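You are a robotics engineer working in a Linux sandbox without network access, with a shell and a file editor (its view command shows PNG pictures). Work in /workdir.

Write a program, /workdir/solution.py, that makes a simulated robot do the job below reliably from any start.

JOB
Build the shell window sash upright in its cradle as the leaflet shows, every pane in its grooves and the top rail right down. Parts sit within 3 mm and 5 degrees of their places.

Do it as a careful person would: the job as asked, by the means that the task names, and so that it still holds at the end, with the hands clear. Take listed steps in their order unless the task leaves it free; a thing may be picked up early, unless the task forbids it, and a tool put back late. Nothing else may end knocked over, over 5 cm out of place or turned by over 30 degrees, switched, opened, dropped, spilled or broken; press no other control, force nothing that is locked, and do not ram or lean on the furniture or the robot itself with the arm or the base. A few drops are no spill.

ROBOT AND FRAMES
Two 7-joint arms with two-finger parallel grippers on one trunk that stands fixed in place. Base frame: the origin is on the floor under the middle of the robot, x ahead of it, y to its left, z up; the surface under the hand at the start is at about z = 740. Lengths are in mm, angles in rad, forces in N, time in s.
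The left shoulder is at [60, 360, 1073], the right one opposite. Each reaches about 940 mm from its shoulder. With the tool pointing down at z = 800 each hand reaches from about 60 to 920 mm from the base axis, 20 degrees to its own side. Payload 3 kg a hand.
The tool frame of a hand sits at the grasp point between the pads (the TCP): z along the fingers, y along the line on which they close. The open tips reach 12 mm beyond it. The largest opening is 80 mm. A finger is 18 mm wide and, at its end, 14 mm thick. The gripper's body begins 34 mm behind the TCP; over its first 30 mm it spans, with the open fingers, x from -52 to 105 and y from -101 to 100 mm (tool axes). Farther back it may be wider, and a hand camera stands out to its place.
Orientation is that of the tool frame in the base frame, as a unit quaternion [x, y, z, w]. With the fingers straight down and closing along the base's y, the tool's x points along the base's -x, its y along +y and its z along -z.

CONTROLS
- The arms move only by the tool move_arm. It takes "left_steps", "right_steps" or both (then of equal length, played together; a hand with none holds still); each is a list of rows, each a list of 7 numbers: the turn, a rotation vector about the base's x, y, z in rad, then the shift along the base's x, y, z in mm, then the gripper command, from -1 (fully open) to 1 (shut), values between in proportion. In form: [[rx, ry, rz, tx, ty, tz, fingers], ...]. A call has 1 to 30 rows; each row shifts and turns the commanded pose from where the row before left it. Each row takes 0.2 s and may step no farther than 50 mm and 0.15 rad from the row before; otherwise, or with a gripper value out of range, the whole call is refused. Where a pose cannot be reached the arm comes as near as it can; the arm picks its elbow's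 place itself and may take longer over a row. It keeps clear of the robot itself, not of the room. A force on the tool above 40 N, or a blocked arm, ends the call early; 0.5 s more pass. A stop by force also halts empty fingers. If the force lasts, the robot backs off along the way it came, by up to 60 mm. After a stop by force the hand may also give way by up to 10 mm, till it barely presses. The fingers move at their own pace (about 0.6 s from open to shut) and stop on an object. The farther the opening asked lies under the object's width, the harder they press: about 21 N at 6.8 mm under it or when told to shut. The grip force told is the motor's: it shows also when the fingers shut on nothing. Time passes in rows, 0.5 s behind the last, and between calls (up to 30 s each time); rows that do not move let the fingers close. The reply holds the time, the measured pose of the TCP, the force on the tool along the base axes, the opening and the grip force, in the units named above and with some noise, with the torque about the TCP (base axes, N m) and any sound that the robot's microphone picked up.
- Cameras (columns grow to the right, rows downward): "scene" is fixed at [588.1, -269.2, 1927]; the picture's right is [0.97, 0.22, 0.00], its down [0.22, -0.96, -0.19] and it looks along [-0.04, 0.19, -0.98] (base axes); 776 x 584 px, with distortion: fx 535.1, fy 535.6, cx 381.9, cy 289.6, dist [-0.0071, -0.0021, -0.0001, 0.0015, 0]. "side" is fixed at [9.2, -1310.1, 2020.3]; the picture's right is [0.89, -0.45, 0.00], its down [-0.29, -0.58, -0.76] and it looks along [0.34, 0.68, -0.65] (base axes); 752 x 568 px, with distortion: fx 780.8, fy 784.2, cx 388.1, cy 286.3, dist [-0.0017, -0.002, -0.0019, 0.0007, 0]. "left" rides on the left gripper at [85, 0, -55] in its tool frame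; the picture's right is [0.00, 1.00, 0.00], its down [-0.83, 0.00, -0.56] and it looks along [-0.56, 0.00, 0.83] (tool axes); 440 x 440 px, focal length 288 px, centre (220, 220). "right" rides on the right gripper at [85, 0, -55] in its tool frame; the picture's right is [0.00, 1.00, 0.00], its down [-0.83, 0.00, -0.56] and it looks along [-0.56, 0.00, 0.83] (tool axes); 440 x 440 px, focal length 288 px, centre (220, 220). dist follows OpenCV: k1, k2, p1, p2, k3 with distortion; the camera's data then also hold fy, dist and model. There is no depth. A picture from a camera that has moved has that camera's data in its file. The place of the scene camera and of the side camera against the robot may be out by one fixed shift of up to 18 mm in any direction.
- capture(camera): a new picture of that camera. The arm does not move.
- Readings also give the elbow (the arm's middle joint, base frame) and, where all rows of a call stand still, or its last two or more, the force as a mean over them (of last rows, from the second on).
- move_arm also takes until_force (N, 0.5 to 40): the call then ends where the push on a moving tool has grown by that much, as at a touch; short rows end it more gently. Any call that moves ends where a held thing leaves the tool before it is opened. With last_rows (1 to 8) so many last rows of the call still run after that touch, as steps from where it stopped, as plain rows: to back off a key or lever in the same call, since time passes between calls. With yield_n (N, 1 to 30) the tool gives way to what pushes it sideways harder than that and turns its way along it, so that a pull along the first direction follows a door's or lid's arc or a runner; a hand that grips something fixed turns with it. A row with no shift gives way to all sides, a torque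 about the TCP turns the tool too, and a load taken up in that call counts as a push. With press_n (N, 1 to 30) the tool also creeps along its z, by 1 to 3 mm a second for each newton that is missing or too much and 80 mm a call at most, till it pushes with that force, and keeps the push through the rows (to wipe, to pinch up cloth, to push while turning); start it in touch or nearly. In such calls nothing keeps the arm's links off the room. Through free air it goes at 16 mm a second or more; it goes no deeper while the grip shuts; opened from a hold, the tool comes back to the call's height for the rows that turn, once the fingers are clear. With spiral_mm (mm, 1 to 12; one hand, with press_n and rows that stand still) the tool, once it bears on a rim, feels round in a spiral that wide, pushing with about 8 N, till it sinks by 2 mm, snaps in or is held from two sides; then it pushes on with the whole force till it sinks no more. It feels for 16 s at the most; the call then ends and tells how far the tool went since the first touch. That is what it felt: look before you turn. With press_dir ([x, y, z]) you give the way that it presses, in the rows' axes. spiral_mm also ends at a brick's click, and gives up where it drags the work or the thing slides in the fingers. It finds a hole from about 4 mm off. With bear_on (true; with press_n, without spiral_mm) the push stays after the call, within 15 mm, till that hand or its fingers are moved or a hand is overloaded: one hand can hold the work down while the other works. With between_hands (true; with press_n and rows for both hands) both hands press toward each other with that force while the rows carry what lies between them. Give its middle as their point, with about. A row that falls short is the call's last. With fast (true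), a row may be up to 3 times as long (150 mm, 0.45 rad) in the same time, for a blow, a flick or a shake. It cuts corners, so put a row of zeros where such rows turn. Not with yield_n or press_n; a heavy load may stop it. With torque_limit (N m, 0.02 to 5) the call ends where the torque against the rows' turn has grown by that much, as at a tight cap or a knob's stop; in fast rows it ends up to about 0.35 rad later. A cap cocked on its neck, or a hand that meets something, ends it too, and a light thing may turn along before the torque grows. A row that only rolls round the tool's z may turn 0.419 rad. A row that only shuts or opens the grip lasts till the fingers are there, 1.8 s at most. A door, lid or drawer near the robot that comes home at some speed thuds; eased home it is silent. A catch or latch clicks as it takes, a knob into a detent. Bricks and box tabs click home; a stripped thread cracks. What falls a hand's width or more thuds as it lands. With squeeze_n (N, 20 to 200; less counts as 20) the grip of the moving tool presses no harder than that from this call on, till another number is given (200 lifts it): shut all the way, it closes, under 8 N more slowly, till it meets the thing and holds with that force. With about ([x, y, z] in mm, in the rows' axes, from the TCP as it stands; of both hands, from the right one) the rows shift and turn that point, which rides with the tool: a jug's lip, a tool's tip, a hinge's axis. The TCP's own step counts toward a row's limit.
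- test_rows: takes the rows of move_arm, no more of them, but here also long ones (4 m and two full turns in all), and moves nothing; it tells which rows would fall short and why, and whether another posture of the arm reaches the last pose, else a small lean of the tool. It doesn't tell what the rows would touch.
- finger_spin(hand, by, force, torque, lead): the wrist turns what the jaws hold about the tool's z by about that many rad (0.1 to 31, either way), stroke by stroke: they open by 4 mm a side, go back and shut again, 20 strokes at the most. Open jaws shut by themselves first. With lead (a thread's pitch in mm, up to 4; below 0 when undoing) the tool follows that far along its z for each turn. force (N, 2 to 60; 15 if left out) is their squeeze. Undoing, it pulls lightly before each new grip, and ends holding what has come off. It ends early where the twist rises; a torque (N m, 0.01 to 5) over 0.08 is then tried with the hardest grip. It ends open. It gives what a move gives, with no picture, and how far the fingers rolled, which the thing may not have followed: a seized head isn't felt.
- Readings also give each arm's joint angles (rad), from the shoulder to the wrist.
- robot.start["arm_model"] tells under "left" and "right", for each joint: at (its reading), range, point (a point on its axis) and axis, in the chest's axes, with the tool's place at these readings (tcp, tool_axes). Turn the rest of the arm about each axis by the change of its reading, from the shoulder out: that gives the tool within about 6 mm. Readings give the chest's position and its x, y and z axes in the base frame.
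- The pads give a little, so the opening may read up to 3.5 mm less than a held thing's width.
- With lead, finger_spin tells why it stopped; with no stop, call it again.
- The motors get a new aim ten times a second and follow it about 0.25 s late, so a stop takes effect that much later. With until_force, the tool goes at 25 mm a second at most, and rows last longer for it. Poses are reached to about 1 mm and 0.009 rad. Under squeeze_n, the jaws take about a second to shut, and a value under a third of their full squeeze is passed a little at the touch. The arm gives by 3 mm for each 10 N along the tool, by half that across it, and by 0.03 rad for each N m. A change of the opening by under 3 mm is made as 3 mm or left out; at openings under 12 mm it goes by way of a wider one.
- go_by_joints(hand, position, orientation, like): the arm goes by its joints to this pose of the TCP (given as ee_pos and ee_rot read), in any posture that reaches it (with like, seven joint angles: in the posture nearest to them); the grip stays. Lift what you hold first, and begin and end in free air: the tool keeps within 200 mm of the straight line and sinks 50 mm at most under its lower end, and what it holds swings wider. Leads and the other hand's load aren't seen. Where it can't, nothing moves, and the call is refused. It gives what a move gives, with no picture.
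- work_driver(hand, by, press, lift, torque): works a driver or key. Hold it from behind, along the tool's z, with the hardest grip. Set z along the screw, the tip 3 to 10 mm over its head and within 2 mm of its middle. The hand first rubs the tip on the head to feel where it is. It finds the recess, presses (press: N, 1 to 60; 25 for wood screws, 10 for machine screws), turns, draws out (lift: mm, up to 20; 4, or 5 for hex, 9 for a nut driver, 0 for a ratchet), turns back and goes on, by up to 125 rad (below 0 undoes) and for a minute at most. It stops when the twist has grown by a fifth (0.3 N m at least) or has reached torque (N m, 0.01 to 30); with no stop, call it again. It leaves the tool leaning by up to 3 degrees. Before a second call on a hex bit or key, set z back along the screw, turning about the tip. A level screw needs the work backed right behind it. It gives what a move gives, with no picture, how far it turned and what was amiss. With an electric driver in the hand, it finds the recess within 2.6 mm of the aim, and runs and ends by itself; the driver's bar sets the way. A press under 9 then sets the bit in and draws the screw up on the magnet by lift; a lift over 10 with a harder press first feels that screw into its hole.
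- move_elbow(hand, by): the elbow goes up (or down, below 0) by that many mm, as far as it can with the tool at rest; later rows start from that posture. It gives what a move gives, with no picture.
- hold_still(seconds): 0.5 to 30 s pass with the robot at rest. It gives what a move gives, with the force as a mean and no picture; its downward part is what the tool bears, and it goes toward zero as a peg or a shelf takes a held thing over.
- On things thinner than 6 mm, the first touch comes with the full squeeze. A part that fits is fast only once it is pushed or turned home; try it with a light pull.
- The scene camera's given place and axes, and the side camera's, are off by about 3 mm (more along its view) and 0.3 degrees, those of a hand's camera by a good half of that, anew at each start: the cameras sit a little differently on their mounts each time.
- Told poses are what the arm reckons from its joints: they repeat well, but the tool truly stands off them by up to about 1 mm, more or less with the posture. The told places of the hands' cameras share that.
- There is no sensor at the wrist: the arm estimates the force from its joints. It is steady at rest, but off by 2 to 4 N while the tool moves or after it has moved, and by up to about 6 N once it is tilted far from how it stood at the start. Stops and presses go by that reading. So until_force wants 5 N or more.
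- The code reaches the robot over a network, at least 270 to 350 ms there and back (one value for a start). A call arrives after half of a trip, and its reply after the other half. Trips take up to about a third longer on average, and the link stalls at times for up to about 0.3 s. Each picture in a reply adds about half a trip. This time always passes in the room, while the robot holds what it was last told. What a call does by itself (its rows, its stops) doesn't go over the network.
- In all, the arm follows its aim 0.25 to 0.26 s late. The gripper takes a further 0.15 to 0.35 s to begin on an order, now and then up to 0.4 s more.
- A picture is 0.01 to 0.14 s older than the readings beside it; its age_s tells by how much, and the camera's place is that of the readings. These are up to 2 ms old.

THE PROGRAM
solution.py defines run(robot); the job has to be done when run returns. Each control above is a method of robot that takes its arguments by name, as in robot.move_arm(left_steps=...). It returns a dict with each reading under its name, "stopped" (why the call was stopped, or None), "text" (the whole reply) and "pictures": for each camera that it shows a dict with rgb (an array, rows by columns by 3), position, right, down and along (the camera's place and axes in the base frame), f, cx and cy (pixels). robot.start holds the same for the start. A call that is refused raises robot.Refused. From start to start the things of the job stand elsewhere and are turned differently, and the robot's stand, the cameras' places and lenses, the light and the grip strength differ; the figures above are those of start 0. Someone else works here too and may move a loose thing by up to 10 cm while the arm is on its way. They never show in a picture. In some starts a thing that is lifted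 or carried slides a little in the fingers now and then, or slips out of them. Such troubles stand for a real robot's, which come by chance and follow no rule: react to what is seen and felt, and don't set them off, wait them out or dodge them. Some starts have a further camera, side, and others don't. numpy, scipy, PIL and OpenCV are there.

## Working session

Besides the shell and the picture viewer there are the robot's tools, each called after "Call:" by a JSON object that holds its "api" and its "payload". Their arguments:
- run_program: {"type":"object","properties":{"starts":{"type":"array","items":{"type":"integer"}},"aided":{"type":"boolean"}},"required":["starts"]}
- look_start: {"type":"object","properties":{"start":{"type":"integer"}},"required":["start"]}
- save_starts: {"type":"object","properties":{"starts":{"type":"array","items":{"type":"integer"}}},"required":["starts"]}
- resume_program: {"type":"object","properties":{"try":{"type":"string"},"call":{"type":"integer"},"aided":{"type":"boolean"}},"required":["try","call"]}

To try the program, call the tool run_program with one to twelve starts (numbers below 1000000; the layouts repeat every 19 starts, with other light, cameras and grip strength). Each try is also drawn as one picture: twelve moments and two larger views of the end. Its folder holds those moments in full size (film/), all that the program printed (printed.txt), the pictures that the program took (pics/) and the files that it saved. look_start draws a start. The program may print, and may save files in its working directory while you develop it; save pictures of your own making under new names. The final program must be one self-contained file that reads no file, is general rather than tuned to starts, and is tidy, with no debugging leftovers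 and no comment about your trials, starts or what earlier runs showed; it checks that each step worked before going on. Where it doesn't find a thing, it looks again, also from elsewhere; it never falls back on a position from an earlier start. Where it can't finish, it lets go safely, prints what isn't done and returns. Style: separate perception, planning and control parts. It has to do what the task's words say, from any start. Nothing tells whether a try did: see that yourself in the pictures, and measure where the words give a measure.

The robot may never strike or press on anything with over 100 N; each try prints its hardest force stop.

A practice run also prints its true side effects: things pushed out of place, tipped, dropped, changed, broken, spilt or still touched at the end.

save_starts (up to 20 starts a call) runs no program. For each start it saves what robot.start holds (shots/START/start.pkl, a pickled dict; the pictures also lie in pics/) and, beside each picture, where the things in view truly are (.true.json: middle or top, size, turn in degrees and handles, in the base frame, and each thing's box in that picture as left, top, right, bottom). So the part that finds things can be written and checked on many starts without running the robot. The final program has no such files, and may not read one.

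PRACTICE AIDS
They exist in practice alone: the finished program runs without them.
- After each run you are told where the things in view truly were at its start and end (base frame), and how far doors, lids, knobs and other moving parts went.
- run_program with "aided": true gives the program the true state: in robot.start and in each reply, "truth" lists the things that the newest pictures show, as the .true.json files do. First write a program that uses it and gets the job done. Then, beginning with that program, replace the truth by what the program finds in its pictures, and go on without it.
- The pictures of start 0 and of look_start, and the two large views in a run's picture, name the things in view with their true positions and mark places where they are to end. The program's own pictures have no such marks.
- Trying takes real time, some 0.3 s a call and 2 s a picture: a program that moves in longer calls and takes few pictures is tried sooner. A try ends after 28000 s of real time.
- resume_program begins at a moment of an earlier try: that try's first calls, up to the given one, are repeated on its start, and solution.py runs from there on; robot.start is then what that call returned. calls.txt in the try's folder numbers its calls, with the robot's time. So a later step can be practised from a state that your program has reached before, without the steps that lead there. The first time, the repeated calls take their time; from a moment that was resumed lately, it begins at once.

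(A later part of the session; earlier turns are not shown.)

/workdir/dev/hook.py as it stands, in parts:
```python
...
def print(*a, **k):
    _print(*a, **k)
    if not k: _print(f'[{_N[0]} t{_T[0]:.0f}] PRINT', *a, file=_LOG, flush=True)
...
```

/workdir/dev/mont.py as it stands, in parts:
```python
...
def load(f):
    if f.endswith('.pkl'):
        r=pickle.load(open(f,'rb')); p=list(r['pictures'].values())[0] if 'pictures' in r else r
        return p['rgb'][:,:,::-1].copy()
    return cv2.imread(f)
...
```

Call:
{"api": "run_program", "payload": {"starts": [75,76,77,78,79,81,82,84,85,86]}}

```text
start 75: the program ran to its end; ended at 1102 s after 409 calls; force stops 0; side effects: none; picture: runs/025_start75/film.png
truly, at the start (base frame, mm): sash rail middle [491.0, 29.0, 754.0], turned -94.0 degrees; sash rail middle [666.0, -35.0, 754.0], turned -84.0 degrees; sash stile middle [404.0, -454.0, 753.0], turned 31.0 degrees; sash mullion middle [625.0, -351.0, 748.0], turned -92.0 degrees; sash mullion middle [695.0, -329.0, 748.0], turned -76.0 degrees; sash mullion middle [814.0, -379.0, 748.0], turned -80.0 degrees; sash stile middle [527.0, -309.0, 753.0], turned -95.0 degrees; shell pane middle [427.0, 419.0, 779.0], turned -102.0 degrees; shell pane middle [409.0, 333.0, 779.0], turned -102.0 degrees; shell pane middle [482.0, 407.0, 779.0], turned -102.0 degrees; shell pane middle [463.0, 321.0, 779.0], turned -102.0 degrees; shell pane middle [537.0, 395.0, 779.0], turned -102.0 degrees; shell pane middle [518.0, 309.0, 779.0], turned -102.0 degrees; shell pane middle [591.0, 384.0, 779.0], turned -102.0 degrees; shell pane middle [573.0, 298.0, 779.0], turned -102.0 degrees; short bar middle [687.0, 183.0, 747.0], turned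 16.0 degrees
truly, at the end (base frame, mm): sash rail middle [583.0, -1.0, 769.0], turned -90.0 degrees; sash rail middle [409.0, 34.0, 754.0], turned -90.0 degrees; sash stile middle [583.0, -158.0, 849.0], turned -88.0 degrees; sash mullion middle [583.0, 76.0, 849.0], turned -95.0 degrees; sash mullion middle [583.0, 0.0, 849.0], turned 14.0 degrees; sash mullion middle [583.0, -77.0, 849.0], turned 12.0 degrees; sash stile middle [583.0, 157.0, 849.0], turned 94.0 degrees; shell pane middle [584.0, -38.0, 885.0], turned -90.0 degrees; shell pane middle [583.0, 114.0, 812.0], turned -89.0 degrees; shell pane middle [582.0, -38.0, 812.0], turned -90.0 degrees; shell pane middle [583.0, 38.0, 812.0], turned -90.0 degrees; shell pane middle [583.0, 114.0, 885.0], turned 91.0 degrees; shell pane middle [583.0, -115.0, 812.0], turned 90.0 degrees; shell pane middle [475.0, 478.0, 765.0], turned -96.0 degrees; shell pane middle [584.0, 37.0, 885.0], turned 90.0 degrees; short bar middle [583.0, -39.0, 849.0], turned 90.0 degrees
the pane slipped out of the left hand
Giving up: no part can be brought to the place of the upper pane 4
Not done: upper pane 4, top rail

start 76: the program ran to its end; ended at 1030 s after 360 calls; force stops 0; side effects: none; picture: runs/025_start76/film.png
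truly, at the start (base frame, mm): sash rail middle [455.0, 10.0, 754.0], turned -87.0 degrees; sash rail middle [663.0, -50.0, 754.0], turned -88.0 degrees; sash stile middle [385.0, -196.0, 753.0], turned 96.0 degrees; sash mullion middle [586.0, -380.0, 748.0], turned -65.0 degrees; sash mullion middle [879.0, -366.0, 748.0], turned 107.0 degrees; sash mullion middle [759.0, -353.0, 748.0], turned -96.0 degrees; sash stile middle [484.0, -345.0, 753.0], turned -79.0 degrees; shell pane middle [415.0, 368.0, 779.0], turned -73.0 degrees; shell pane middle [441.0, 284.0, 779.0], turned -73.0 degrees; shell pane middle [469.0, 384.0, 779.0], turned -73.0 degrees; shell pane middle [494.0, 300.0, 779.0], turned -73.0 degrees; shell pane middle [522.0, 400.0, 779.0], turned -73.0 degrees; shell pane middle [548.0, 316.0, 779.0], turned -73.0 degrees; shell pane middle [576.0, 416.0, 779.0], turned -73.0 degrees; shell pane middle [601.0, 332.0, 779.0], turned -73.0 degrees; short bar middle [774.0, 39.0, 747.0], turned 158.0 degrees
truly, at the end (base frame, mm): sash rail middle [583.0, 0.0, 769.0], turned -90.0 degrees; sash rail middle [583.0, 0.0, 930.0], turned -90.0 degrees; sash stile middle [583.0, 157.0, 849.0], turned 129.0 degrees; sash mullion middle [583.0, 0.0, 849.0], turned -13.0 degrees; sash mullion middle [583.0, 76.0, 849.0], turned 8.0 degrees; sash mullion middle [583.0, -76.0, 849.0], turned 168.0 degrees; sash stile middle [583.0, -157.0, 849.0], turned 63.0 degrees; shell pane middle [583.0, -114.0, 885.0], turned -90.0 degrees; shell pane middle [583.0, 114.0, 812.0], turned -90.0 degrees; shell pane middle [583.0, 38.0, 812.0], turned -90.0 degrees; shell pane middle [583.0, -38.0, 812.0], turned -90.0 degrees; shell pane middle [583.0, -114.0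, 812.0], turned -90.0 degrees; shell pane middle [583.0, 114.0, 885.0], turned -90.0 degrees; shell pane middle [582.0, 38.0, 885.0], turned -90.0 degrees; shell pane middle [582.0, -38.0, 885.0], turned -90.0 degrees; short bar middle [583.0, 38.0, 849.0], turned 90.0 degrees
The sash is built.

start 77: the program ran to its end; ended at 1002 s after 364 calls; force stops 0; side effects: none; picture: runs/025_start77/film.png
truly, at the start (base frame, mm): sash rail middle [516.0, -6.0, 754.0], turned -87.0 degrees; sash rail middle [744.0, -5.0, 754.0], turned -101.0 degrees; sash stile middle [415.0, -254.0, 753.0], turned 73.0 degrees; sash mullion middle [838.0, -102.0, 748.0], turned 94.0 degrees; sash mullion middle [724.0, -292.0, 748.0], turned -89.0 degrees; sash mullion middle [783.0, -360.0, 748.0], turned -78.0 degrees; sash stile middle [651.0, -313.0, 753.0], turned -91.0 degrees; shell pane middle [490.0, 442.0, 779.0], turned -77.0 degrees; shell pane middle [509.0, 356.0, 779.0], turned -77.0 degrees; shell pane middle [545.0, 454.0, 779.0], turned -77.0 degrees; shell pane middle [564.0, 368.0, 779.0], turned -77.0 degrees; shell pane middle [599.0, 466.0, 779.0], turned -77.0 degrees; shell pane middle [619.0, 381.0, 779.0], turned -77.0 degrees; shell pane middle [654.0, 479.0, 779.0], turned -77.0 degrees; shell pane middle [673.0, 393.0, 779.0], turned -77.0 degrees; short bar middle [844.0, 328.0, 747.0], turned 7.0 degrees
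truly, at the end (base frame, mm): sash rail middle [633.0, 50.0, 769.0], turned -90.0 degrees; sash rail middle [633.0, 50.0, 930.0], turned -90.0 degrees; sash stile middle [633.0, 207.0, 849.0], turned 79.0 degrees; sash mullion middle [633.0, 126.0, 849.0], turned -88.0 degrees; sash mullion middle [633.0, 50.0, 849.0], turned -160.0 degrees; sash mullion middle [633.0, -26.0, 849.0], turned -34.0 degrees; sash stile middle [633.0, -107.0, 849.0], turned 93.0 degrees; shell pane middle [634.0, 164.0, 812.0], turned -90.0 degrees; shell pane middle [634.0, 88.0, 812.0], turned -90.0 degrees; shell pane middle [633.0, 12.0, 812.0], turned -90.0 degrees; shell pane middle [633.0, -65.0, 812.0], turned -90.0 degrees; shell pane middle [634.0, 164.0, 885.0], turned -90.0 degrees; shell pane middle [633.0, 88.0, 885.0], turned -90.0 degrees; shell pane middle [633.0, 12.0, 885.0], turned -90.0 degrees; shell pane middle [634.0, -64.0, 885.0], turned -90.0 degrees; short bar middle [633.0, 88.0, 849.0], turned -90.0 degrees
The sash is built.

start 78: the program ran to its end; ended at 1367 s after 501 calls; force stops 0; side effects: none; picture: runs/025_start78/film.png
truly, at the start (base frame, mm): sash rail middle [489.0, 33.0, 754.0], turned -102.0 degrees; sash rail middle [657.0, -97.0, 754.0], turned -91.0 degrees; sash stile middle [826.0, -423.0, 753.0], turned 80.0 degrees; sash mullion middle [526.0, -318.0, 748.0], turned -20.0 degrees; sash mullion middle [583.0, -447.0, 748.0], turned -139.0 degrees; sash mullion middle [749.0, -194.0, 748.0], turned -63.0 degrees; sash stile middle [495.0, -216.0, 753.0], turned 176.0 degrees; shell pane middle [574.0, 356.0, 779.0], turned -69.0 degrees; shell pane middle [606.0, 274.0, 779.0], turned -69.0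 degrees; shell pane middle [626.0, 376.0, 779.0], turned -69.0 degrees; shell pane middle [658.0, 294.0, 779.0], turned -69.0 degrees; shell pane middle [678.0, 397.0, 779.0], turned -69.0 degrees; shell pane middle [710.0, 314.0, 779.0], turned -69.0 degrees; shell pane middle [731.0, 417.0, 779.0], turned -69.0 degrees; shell pane middle [762.0, 335.0, 779.0], turned -69.0 degrees; short bar middle [376.0, 239.0, 747.0], turned 170.0 degrees
truly, at the end (base frame, mm): sash rail middle [583.0, -1.0, 769.0], turned -90.0 degrees; sash rail middle [583.0, -1.0, 930.0], turned -90.0 degrees; sash stile middle [583.0, 157.0, 849.0], turned -43.0 degrees; sash mullion middle [583.0, -1.0, 850.0], turned 4.0 degrees; sash mullion middle [583.0, 75.0, 849.0], turned 180.0 degrees; sash mullion middle [583.0, -77.0, 850.0], turned 175.0 degrees; sash stile middle [583.0, -158.0, 849.0], turned -165.0 degrees; shell pane middle [583.0, 114.0, 812.0], turned -90.0 degrees; shell pane middle [583.0, 38.0, 812.0], turned -90.0 degrees; shell pane middle [583.0, -38.0, 812.0], turned -90.0 degrees; shell pane middle [584.0, -114.0, 812.0], turned -90.0 degrees; shell pane middle [582.0, -39.0, 885.0], turned 0.0 degrees; shell pane middle [583.0, 113.0, 885.0], turned -90.0 degrees; shell pane middle [583.0, 38.0, 885.0], turned -90.0 degrees; shell pane middle [582.0, -115.0, 885.0], turned 0.0 degrees; short bar middle [583.0, 114.0, 849.0], turned 90.0 degrees
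the mullion slipped out of the right hand
the pane slipped out of the left hand
the pane slipped out of the left hand
The sash is built.

start 79: the program ran to its end; ended at 946 s after 348 calls; force stops 0; side effects: none; picture: runs/025_start79/film.png
truly, at the start (base frame, mm): sash rail middle [498.0, 57.0, 754.0], turned -94.0 degrees; sash rail middle [656.0, 88.0, 754.0], turned -85.0 degrees; sash stile middle [369.0, -212.0, 753.0], turned 20.0 degrees; sash mullion middle [597.0, -268.0, 748.0], turned 80.0 degrees; sash mullion middle [720.0, -216.0, 748.0], turned -93.0 degrees; sash mullion middle [844.0, -282.0, 748.0], turned 77.0 degrees; sash stile middle [437.0, -415.0, 753.0], turned -131.0 degrees; shell pane middle [496.0, 422.0, 779.0], turned -85.0 degrees; shell pane middle [505.0, 334.0, 779.0], turned -85.0 degrees; shell pane middle [552.0, 427.0, 779.0], turned -85.0 degrees; shell pane middle [560.0, 340.0, 779.0], turned -85.0 degrees; shell pane middle [608.0, 433.0, 779.0], turned -85.0 degrees; shell pane middle [616.0, 345.0, 779.0], turned -85.0 degrees; shell pane middle [664.0, 438.0, 779.0], turned -85.0 degrees; shell pane middle [672.0, 350.0, 779.0], turned -85.0 degrees; short bar middle [735.0, 14.0, 747.0], turned 67.0 degrees
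truly, at the end (base frame, mm): sash rail middle [583.0, 50.0, 769.0], turned -90.0 degrees; sash rail middle [583.0, 50.0, 930.0], turned -90.0 degrees; sash stile middle [583.0, 208.0, 849.0], turned 58.0 degrees; sash mullion middle [583.0, 127.0, 849.0], turned 11.0 degrees; sash mullion middle [583.0, -26.0, 849.0], turned -180.0 degrees; sash mullion middle [583.0, 50.0, 849.0], turned 47.0 degrees; sash stile middle [583.0, -107.0, 849.0], turned 134.0 degrees; shell pane middle [583.0, 165.0, 812.0], turned -90.0 degrees; shell pane middle [583.0, 89.0, 812.0], turned -90.0 degrees; shell pane middle [583.0, 13.0, 812.0], turned -90.0 degrees; shell pane middle [583.0, -63.0, 812.0], turned -90.0 degrees; shell pane middle [584.0, 164.0, 885.0], turned -90.0 degrees; shell pane middle [582.0, 88.0, 885.0], turned -90.0 degrees; shell pane middle [583.0, 12.0, 885.0], turned -90.0 degrees; shell pane middle [582.0, -64.0, 885.0], turned -90.0 degrees; short bar middle [583.0, 89.0, 849.0], turned 90.0 degrees
a stile was not where it had been
The sash is built.

start 81: the program ran to its end; ended at 1152 s after 415 calls; force stops 0; side effects: none; picture: runs/025_start81/film.png
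truly, at the start (base frame, mm): sash rail middle [504.0, -123.0, 754.0], turned -89.0 degrees; sash rail middle [675.0, -113.0, 754.0], turned -89.0 degrees; sash stile middle [430.0, -406.0, 753.0], turned -133.0 degrees; sash mullion middle [673.0, -533.0, 748.0], turned 94.0 degrees; sash mullion middle [855.0, -556.0, 748.0], turned 101.0 degrees; sash mullion middle [763.0, -440.0, 748.0], turned -87.0 degrees; sash stile middle [542.0, -470.0, 753.0], turned -87.0 degrees; shell pane middle [491.0, 291.0, 779.0], turned -122.0 degrees; shell pane middle [445.0, 216.0, 779.0], turned -122.0 degrees; shell pane middle [539.0, 262.0, 779.0], turned -122.0 degrees; shell pane middle [492.0, 187.0, 779.0], turned -122.0 degrees; shell pane middle [586.0, 232.0, 779.0], turned -122.0 degrees; shell pane middle [540.0, 157.0, 779.0], turned -122.0 degrees; shell pane middle [634.0, 202.0, 779.0], turned -122.0 degrees; shell pane middle [587.0, 128.0, 779.0], turned -122.0 degrees; short bar middle [755.0, 184.0, 747.0], turned 159.0 degrees
truly, at the end (base frame, mm): sash rail middle [583.0, -150.0, 930.0], turned -90.0 degrees; sash rail middle [583.0, -150.0, 769.0], turned -90.0 degrees; sash stile middle [583.0, 7.0, 850.0], turned -90.0 degrees; sash mullion middle [583.0, -150.0, 849.0], turned -3.0 degrees; sash mullion middle [583.0, -227.0, 849.0], turned -86.0 degrees; sash mullion middle [583.0, -74.0, 849.0], turned -9.0 degrees; sash stile middle [583.0, -308.0, 850.0], turned -92.0 degrees; shell pane middle [583.0, -112.0, 812.0], turned 90.0 degrees; shell pane middle [583.0, -36.0, 812.0], turned -90.0 degrees; shell pane middle [584.0, -36.0, 885.0], turned 90.0 degrees; shell pane middle [583.0, -188.0, 812.0], turned 90.0 degrees; shell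 pane middle [583.0, -112.0, 885.0], turned 90.0 degrees; shell pane middle [583.0, -265.0, 812.0], turned -90.0 degrees; shell pane middle [584.0, -265.0, 885.0], turned -90.0 degrees; shell pane middle [583.0, -189.0, 885.0], turned 90.0 degrees; short bar middle [583.0, -112.0, 849.0], turned -90.0 degrees
a stile was not where it had been
the mullion slipped out of the right hand
The sash is built.

start 82: the program ran to its end; ended at 1180 s after 432 calls; force stops 0; side effects: none; picture: runs/025_start82/film.png
truly, at the start (base frame, mm): sash rail middle [441.0, -88.0, 754.0], turned -87.0 degrees; sash rail middle [683.0, -153.0, 754.0], turned -87.0 degrees; sash stile middle [401.0, -393.0, 753.0], turned -111.0 degrees; sash mullion middle [778.0, -366.0, 748.0], turned -82.0 degrees; sash mullion middle [679.0, -448.0, 748.0], turned -98.0 degrees; sash mullion middle [733.0, -440.0, 748.0], turned -90.0 degrees; sash stile middle [534.0, -477.0, 753.0], turned -58.0 degrees; shell pane middle [458.0, 340.0, 779.0], turned -112.0 degrees; shell pane middle [425.0, 259.0, 779.0], turned -112.0 degrees; shell pane middle [510.0, 319.0, 779.0], turned -112.0 degrees; shell pane middle [477.0, 238.0, 779.0], turned -112.0 degrees; shell pane middle [562.0, 298.0, 779.0], turned -112.0 degrees; shell pane middle [528.0, 216.0, 779.0], turned -112.0 degrees; shell pane middle [614.0, 276.0, 779.0], turned -112.0 degrees; shell pane middle [580.0, 195.0, 779.0], turned -112.0 degrees; short bar middle [790.0, 31.0, 747.0], turned 89.0 degrees
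truly, at the end (base frame, mm): sash rail middle [583.0, -100.0, 769.0], turned -90.0 degrees; sash rail middle [582.0, -101.0, 930.0], turned -90.0 degrees; sash stile middle [583.0, -258.0, 849.0], turned 49.0 degrees; sash mullion middle [583.0, -177.0, 849.0], turned 25.0 degrees; sash mullion middle [583.0, -24.0, 850.0], turned -67.0 degrees; sash mullion middle [583.0, -101.0, 850.0], turned 170.0 degrees; sash stile middle [583.0, 57.0, 849.0], turned 101.0 degrees; shell pane middle [582.0, -62.0, 812.0], turned -90.0 degrees; shell pane middle [583.0, 14.0, 812.0], turned -90.0 degrees; shell pane middle [583.0, -215.0, 812.0], turned -90.0 degrees; shell pane middle [583.0, -139.0, 812.0], turned -90.0 degrees; shell pane middle [583.0, -62.0, 885.0], turned 90.0 degrees; shell pane middle [582.0, 14.0, 885.0], turned -90.0 degrees; shell pane middle [582.0, -138.0, 885.0], turned 90.0 degrees; shell pane middle [582.0, -215.0, 885.0], turned 0.0 degrees; short bar middle [583.0, -63.0, 849.0], turned 90.0 degrees
the stile slipped out of the right hand
the pane slipped out of the left hand
The sash is built.

start 84: the program ran to its end; ended at 1103 s after 400 calls; force stops 0; side effects: none; picture: runs/025_start84/film.png
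truly, at the start (base frame, mm): sash rail middle [494.0, -115.0, 754.0], turned -80.0 degrees; sash rail middle [669.0, -115.0, 754.0], turned -94.0 degrees; sash stile middle [337.0, -356.0, 753.0], turned -80.0 degrees; sash mullion middle [584.0, -466.0, 748.0], turned -61.0 degrees; sash mullion middle [681.0, -466.0, 748.0], turned -90.0 degrees; sash mullion middle [865.0, -395.0, 748.0], turned -34.0 degrees; sash stile middle [437.0, -536.0, 753.0], turned 111.0 degrees; shell pane middle [393.0, 311.0, 779.0], turned -101.0 degrees; shell pane middle [376.0, 225.0, 779.0], turned -101.0 degrees; shell pane middle [448.0, 300.0, 779.0], turned -101.0 degrees; shell pane middle [431.0, 214.0, 779.0], turned -101.0 degrees; shell pane middle [503.0, 289.0, 779.0], turned -101.0 degrees; shell pane middle [486.0, 203.0, 779.0], turned -101.0 degrees; shell pane middle [558.0, 278.0, 779.0], turned -101.0 degrees; shell pane middle [541.0, 191.0, 779.0], turned -101.0 degrees; short bar middle [800.0, 332.0, 747.0], turned 5.0 degrees
truly, at the end (base frame, mm): sash rail middle [583.0, -101.0, 930.0], turned -90.0 degrees; sash rail middle [583.0, -100.0, 769.0], turned -90.0 degrees; sash stile middle [583.0, -258.0, 849.0], turned 136.0 degrees; sash mullion middle [583.0, -100.0, 849.0], turned 179.0 degrees; sash mullion middle [583.0, -24.0, 849.0], turned -178.0 degrees; sash mullion middle [583.0, -177.0, 849.0], turned 47.0 degrees; sash stile middle [583.0, 57.0, 849.0], turned -17.0 degrees; shell pane middle [583.0, -62.0, 812.0], turned -90.0 degrees; shell pane middle [583.0, 14.0, 812.0], turned -90.0 degrees; shell pane middle [583.0, -215.0, 812.0], turned -90.0 degrees; shell pane middle [583.0, -138.0, 812.0], turned -90.0 degrees; shell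 pane middle [584.0, -63.0, 885.0], turned -90.0 degrees; shell pane middle [584.0, 13.0, 885.0], turned -90.0 degrees; shell pane middle [583.0, -215.0, 885.0], turned -90.0 degrees; shell pane middle [583.0, -139.0, 885.0], turned -90.0 degrees; short bar middle [583.0, -63.0, 849.0], turned -90.0 degrees
the fingers met something on the way to a bar
The sash is built.

start 85: the program ran to its end; ended at 1042 s after 370 calls; force stops 1, the hardest at 40 N; side effects: none; picture: runs/025_start85/film.png
truly, at the start (base frame, mm): sash rail middle [424.0, 19.0, 754.0], turned -101.0 degrees; sash rail middle [701.0, 26.0, 754.0], turned -94.0 degrees; sash stile middle [423.0, -298.0, 753.0], turned 125.0 degrees; sash mullion middle [677.0, -262.0, 748.0], turned -95.0 degrees; sash mullion middle [733.0, -277.0, 748.0], turned 87.0 degrees; sash mullion middle [826.0, -280.0, 748.0], turned 61.0 degrees; sash stile middle [601.0, -331.0, 753.0], turned -92.0 degrees; shell pane middle [489.0, 477.0, 779.0], turned -101.0 degrees; shell pane middle [473.0, 390.0, 779.0], turned -101.0 degrees; shell pane middle [544.0, 467.0, 779.0], turned -101.0 degrees; shell pane middle [528.0, 380.0, 779.0], turned -101.0 degrees; shell pane middle [599.0, 456.0, 779.0], turned -101.0 degrees; shell pane middle [583.0, 370.0, 779.0], turned -101.0 degrees; shell pane middle [654.0, 446.0, 779.0], turned -101.0 degrees; shell pane middle [638.0, 359.0, 779.0], turned -101.0 degrees; short bar middle [824.0, 150.0, 747.0], turned -168.0 degrees
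truly, at the end (base frame, mm): sash rail middle [633.0, 50.0, 769.0], turned -90.0 degrees; sash rail middle [633.0, 51.0, 930.0], turned -90.0 degrees; sash stile middle [633.0, -107.0, 849.0], turned -7.0 degrees; sash mullion middle [633.0, -26.0, 849.0], turned 48.0 degrees; sash mullion middle [633.0, 126.0, 849.0], turned 52.0 degrees; sash mullion middle [633.0, 50.0, 849.0], turned 12.0 degrees; sash stile middle [633.0, 207.0, 849.0], turned 158.0 degrees; shell pane middle [633.0, 89.0, 812.0], turned 90.0 degrees; shell pane middle [634.0, 165.0, 812.0], turned -90.0 degrees; shell pane middle [633.0, -64.0, 812.0], turned 90.0 degrees; shell pane middle [633.0, 13.0, 812.0], turned 90.0 degrees; shell pane middle [634.0, 89.0, 885.0], turned 90.0 degrees; shell pane middle [633.0, 165.0, 885.0], turned 90.0 degrees; shell pane middle [634.0, -63.0, 885.0], turned 90.0 degrees; shell pane middle [633.0, 12.0, 885.0], turned 90.0 degrees; short bar middle [634.0, 165.0, 849.0], turned 90.0 degrees
The sash is built.

start 86: the program ran to its end; ended at 1055 s after 378 calls; force stops 0; side effects: none; picture: runs/025_start86/film.png
truly, at the start (base frame, mm): sash rail middle [522.0, -65.0, 754.0], turned -76.0 degrees; sash rail middle [740.0, -56.0, 754.0], turned -84.0 degrees; sash stile middle [415.0, -345.0, 753.0], turned -81.0 degrees; sash mullion middle [685.0, -411.0, 748.0], turned -88.0 degrees; sash mullion middle [744.0, -415.0, 748.0], turned -92.0 degrees; sash mullion middle [899.0, -354.0, 748.0], turned -5.0 degrees; sash stile middle [559.0, -412.0, 753.0], turned -105.0 degrees; shell pane middle [659.0, 310.0, 779.0], turned -90.0 degrees; shell pane middle [659.0, 222.0, 779.0], turned -90.0 degrees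; shell pane middle [715.0, 310.0, 779.0], turned -90.0 degrees; shell pane middle [715.0, 222.0, 779.0], turned -90.0 degrees; shell pane middle [771.0, 310.0, 779.0], turned -90.0 degrees; shell pane middle [771.0, 222.0, 779.0], turned -90.0 degrees; shell pane middle [827.0, 311.0, 779.0], turned -90.0 degrees; shell pane middle [827.0, 223.0, 779.0], turned -90.0 degrees; short bar middle [745.0, -261.0, 747.0], turned -175.0 degrees
truly, at the end (base frame, mm): sash rail middle [634.0, -99.0, 930.0], turned -90.0 degrees; sash rail middle [633.0, -100.0, 769.0], turned -90.0 degrees; sash stile middle [633.0, -257.0, 849.0], turned 142.0 degrees; sash mullion middle [633.0, -99.0, 849.0], turned -159.0 degrees; sash mullion middle [633.0, -23.0, 849.0], turned -169.0 degrees; sash mullion middle [633.0, -175.0, 849.0], turned 180.0 degrees; sash stile middle [633.0, 58.0, 849.0], turned 56.0 degrees; shell pane middle [634.0, 15.0, 812.0], turned -90.0 degrees; shell pane middle [633.0, -61.0, 812.0], turned -90.0 degrees; shell pane middle [634.0, -214.0, 812.0], turned -90.0 degrees; shell pane middle [634.0, -137.0, 812.0], turned -90.0 degrees; shell pane middle [633.0, 15.0, 885.0], turned -90.0 degrees; shell pane middle [633.0, -62.0, 885.0], turned -90.0 degrees; shell pane middle [633.0, -137.0, 885.0], turned -90.0 degrees; shell pane middle [633.0, -213.0, 885.0], turned -90.0 degrees; short bar middle [634.0, -137.0, 849.0], turned -90.0 degrees
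The sash is built.
```

View /workdir/runs/025_start75/film.png

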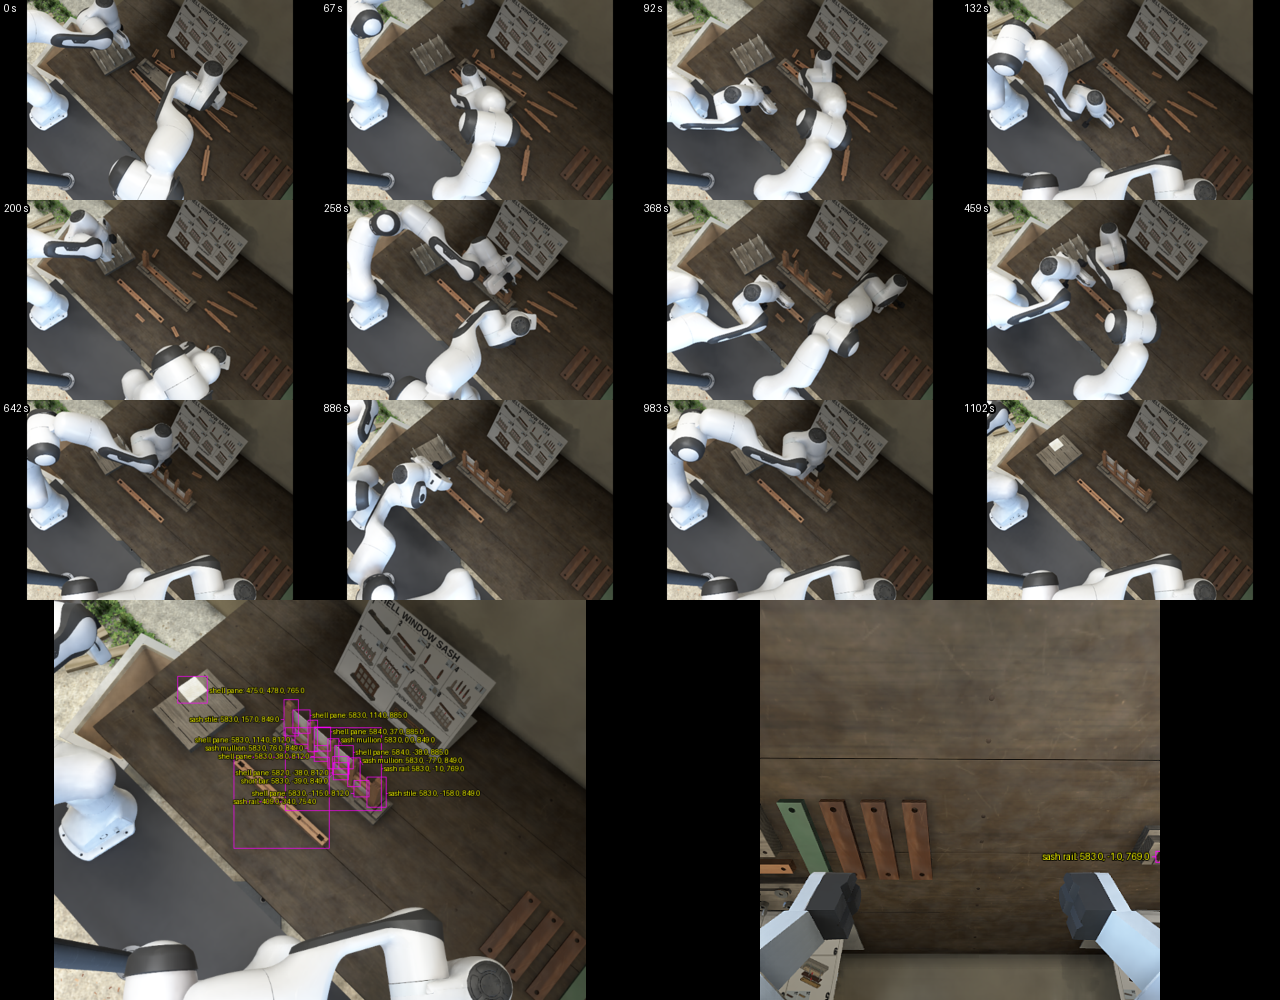

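```bash
cd /workdir && ls runs/025_start75 runs/025_start75/film; ls runs/025_start75/pics | tail -50 | tr '\n' ' '; tail -75 runs/025_start75/calls.txt | cut -c1-200; python - <<'EOF'
import json,glob
f=sorted(glob.glob('shots/*/pics/*scene*.true.json'))[0]
d=json.load(open(f))
for t in (d if isinstance(d,list) else d.get('things',d)):
    print(t)
EOF
```

```text
runs/025_start75:
calls.txt
film
film.png
pics
printed.txt
solution.py

runs/025_start75/film:
00_0s.png
01_67s.png
02_92s.png
03_132s.png
04_200s.png
05_258s.png
06_368s.png
07_459s.png
08_642s.png
09_886s.png
10_983s.png
11_1102s.png
381_right.json 381_right.png 382_left.json 382_left.png 386_right.json 386_right.png 391_left.json 391_left.png 398_left.json 398_left.png 400_left.json 400_left.png 402_left.json 402_left.png 405_left.json 405_left.png 412_right.json 412_right.png 413_left.json 413_left.png 417_right.json 417_right.png 420_right.json 420_right.png 422_right.json 422_right.png 424_right.json 424_right.png 426_right.json 426_right.png 430_left.json 430_left.png 432_left.json 432_left.png 436_right.json 436_right.png 438_right.json 438_right.png 440_right.json 440_right.png 442_right.json 442_right.png 446_left.json 446_left.png 448_left.json 448_left.png 452_left.json 452_left.png 460_left.json 460_left.png 335 924.1 s move_arm
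336 925.5 s move_arm
337 927.0 s move_arm
338 927.4 s capture
339 933.4 s move_arm
340 935.1 s go_by_joints
341 938.3 s move_arm
342 938.7 s capture
343 940.4 s move_arm
344 943.1 s move_arm
345 944.5 s move_arm
346 949.8 s move_arm
347 951.4 s move_arm
348 955.3 s move_arm
349 955.6 s capture
350 958.6 s move_arm
351 958.9 s capture
352 964.1 s move_arm
353 964.4 s capture
354 967.6 s move_arm
355 971.5 s move_arm
356 971.9 s capture
357 973.8 s move_arm
358 976.4 s move_arm
359 977.9 s move_arm
360 982.9 s move_arm
361 988.0 s move_arm
362 988.4 s capture
363 989.4 s capture
364 995.1 s move_arm
365 996.4 s move_arm
366 997.9 s move_arm
367 998.2 s capture
368 1007.6 s move_arm
369 1010.5 s move_arm
370 1010.9 s capture
371 1013.7 s move_arm
372 1014.1 s capture
373 1017.5 s move_arm
374 1017.8 s capture
375 1020.5 s move_arm
376 1020.8 s capture
377 1023.0 s move_arm
378 1025.1 s go_by_joints
379 1027.6 s move_arm
380 1028.0 s capture
381 1030.6 s move_arm
382 1031.0 s capture
383 1039.4 s move_arm
384 1042.9 s move_arm
385 1043.3 s capture
386 1046.2 s move_arm
387 1046.5 s capture
388 1050.1 s move_arm
389 1050.5 s capture
390 1053.3 s move_arm
391 1053.7 s capture
392 1056.3 s move_arm
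393 1057.9 s go_by_joints
394 1060.7 s move_arm
395 1061.0 s capture
396 1064.0 s move_arm
397 1064.3 s capture
398 1073.6 s move_arm
399 1075.1 s go_by_joints
400 1078.8 s move_arm
401 1079.2 s capture
402 1081.0 s move_arm
403 1082.4 s move_arm
404 1084.8 s move_arm
405 1088.9 s move_arm
406 1090.5 s move_arm
407 1094.8 s move_arm
408 1095.1 s capture
409 1101.6 s move_arm
{'name': 'sash rail', 'centre': [455.0, 10.0, 754.0], 'size': [352.0, 26.0, 28.0], 'yaw': -87.0, 'tilt': 0, 'foot_top_z': [740.0, 768.0], 'box': [352, 178, 371, 222]}
{'name': 'sash rail', 'centre': [663.0, -50.0, 754.0], 'size': [352.0, 26.0, 28.0], 'yaw': -88.0, 'tilt': 0, 'foot_top_z': [740.0, 768.0], 'box': [419, 222, 456, 381]}
{'name': 'sash stile', 'centre': [385.0, -195.0, 753.0], 'size': [187.0, 26.0, 26.0], 'yaw': 96.0, 'tilt': 0, 'foot_top_z': [740.0, 766.0], 'box': [288, 323, 308, 381]}
{'name': 'sash mullion', 'centre': [586.0, -380.0, 748.0], 'size': [187.0, 20.0, 16.0], 'yaw': -65.0, 'tilt': 0, 'foot_top_z': [740.0, 756.0], 'box': [360, 399, 382, 490]}
{'name': 'sash mullion', 'centre': [879.0, -366.0, 748.0], 'size': [187.0, 20.0, 16.0], 'yaw': 107.0, 'tilt': 0, 'foot_top_z': [740.0, 756.0], 'box': [500, 423, 519, 517]}
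{'name': 'sash mullion', 'centre': [759.0, -353.0, 748.0], 'size': [187.0, 20.0, 16.0], 'yaw': -96.0, 'tilt': 0, 'foot_top_z': [740.0, 756.0], 'box': [438, 407, 470, 495]}
{'name': 'sash stile', 'centre': [484.0, -345.0, 753.0], 'size': [187.0, 26.0, 26.0], 'yaw': -79.0, 'tilt': 0, 'foot_top_z': [740.0, 766.0], 'box': [319, 372, 335, 464]}
{'name': 'shell pane', 'centre': [415.0, 368.0, 779.0], 'size': [66.0, 66.0, 1.0], 'yaw': -73.0, 'tilt': 88, 'foot_top_z': [746.0, 812.0], 'box': [369, 82, 371, 119]}
{'name': 'shell pane', 'centre': [441.0, 284.0, 779.0], 'size': [66.0, 66.0, 1.0], 'yaw': -73.0, 'tilt': 88, 'foot_top_z': [746.0, 812.0], 'box': [371, 118, 374, 154]}
{'name': 'shell pane', 'centre': [469.0, 384.0, 779.0], 'size': [66.0, 66.0, 1.0], 'yaw': -73.0, 'tilt': 88, 'foot_top_z': [746.0, 812.0], 'box': [392, 80, 396, 118]}
{'name': 'shell pane', 'centre': [494.0, 300.0, 779.0], 'size': [66.0, 66.0, 1.0], 'yaw': -73.0, 'tilt': 88, 'foot_top_z': [746.0, 812.0], 'box': [395, 116, 399, 153]}
{'name': 'shell pane', 'centre': [522.0, 400.0, 779.0], 'size': [66.0, 66.0, 1.0], 'yaw': -73.0, 'tilt': 88, 'foot_top_z': [746.0, 812.0], 'box': [416, 78, 420, 111]}
{'name': 'shell pane', 'centre': [548.0, 316.0, 779.0], 'size': [66.0, 66.0, 1.0], 'yaw': -73.0, 'tilt': 88, 'foot_top_z': [746.0, 812.0], 'box': [419, 121, 425, 151]}
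{'name': 'shell pane', 'centre': [576.0, 417.0, 779.0], 'size': [66.0, 66.0, 1.0], 'yaw': -73.0, 'tilt': 88, 'foot_top_z': [746.0, 812.0], 'box': [441, 92, 446, 114]}
{'name': 'shell pane', 'centre': [601.0, 332.0, 779.0], 'size': [66.0, 66.0, 1.0], 'yaw': -73.0, 'tilt': 88, 'foot_top_z': [746.0, 812.0], 'box': [443, 112, 450, 149]}
{'name': 'short bar', 'centre': [774.0, 39.0, 747.0], 'size': [65.0, 20.0, 14.0], 'yaw': 158.0, 'tilt': 0, 'foot_top_z': [740.0, 754.0], 'box': [480, 262, 509, 285]}
```

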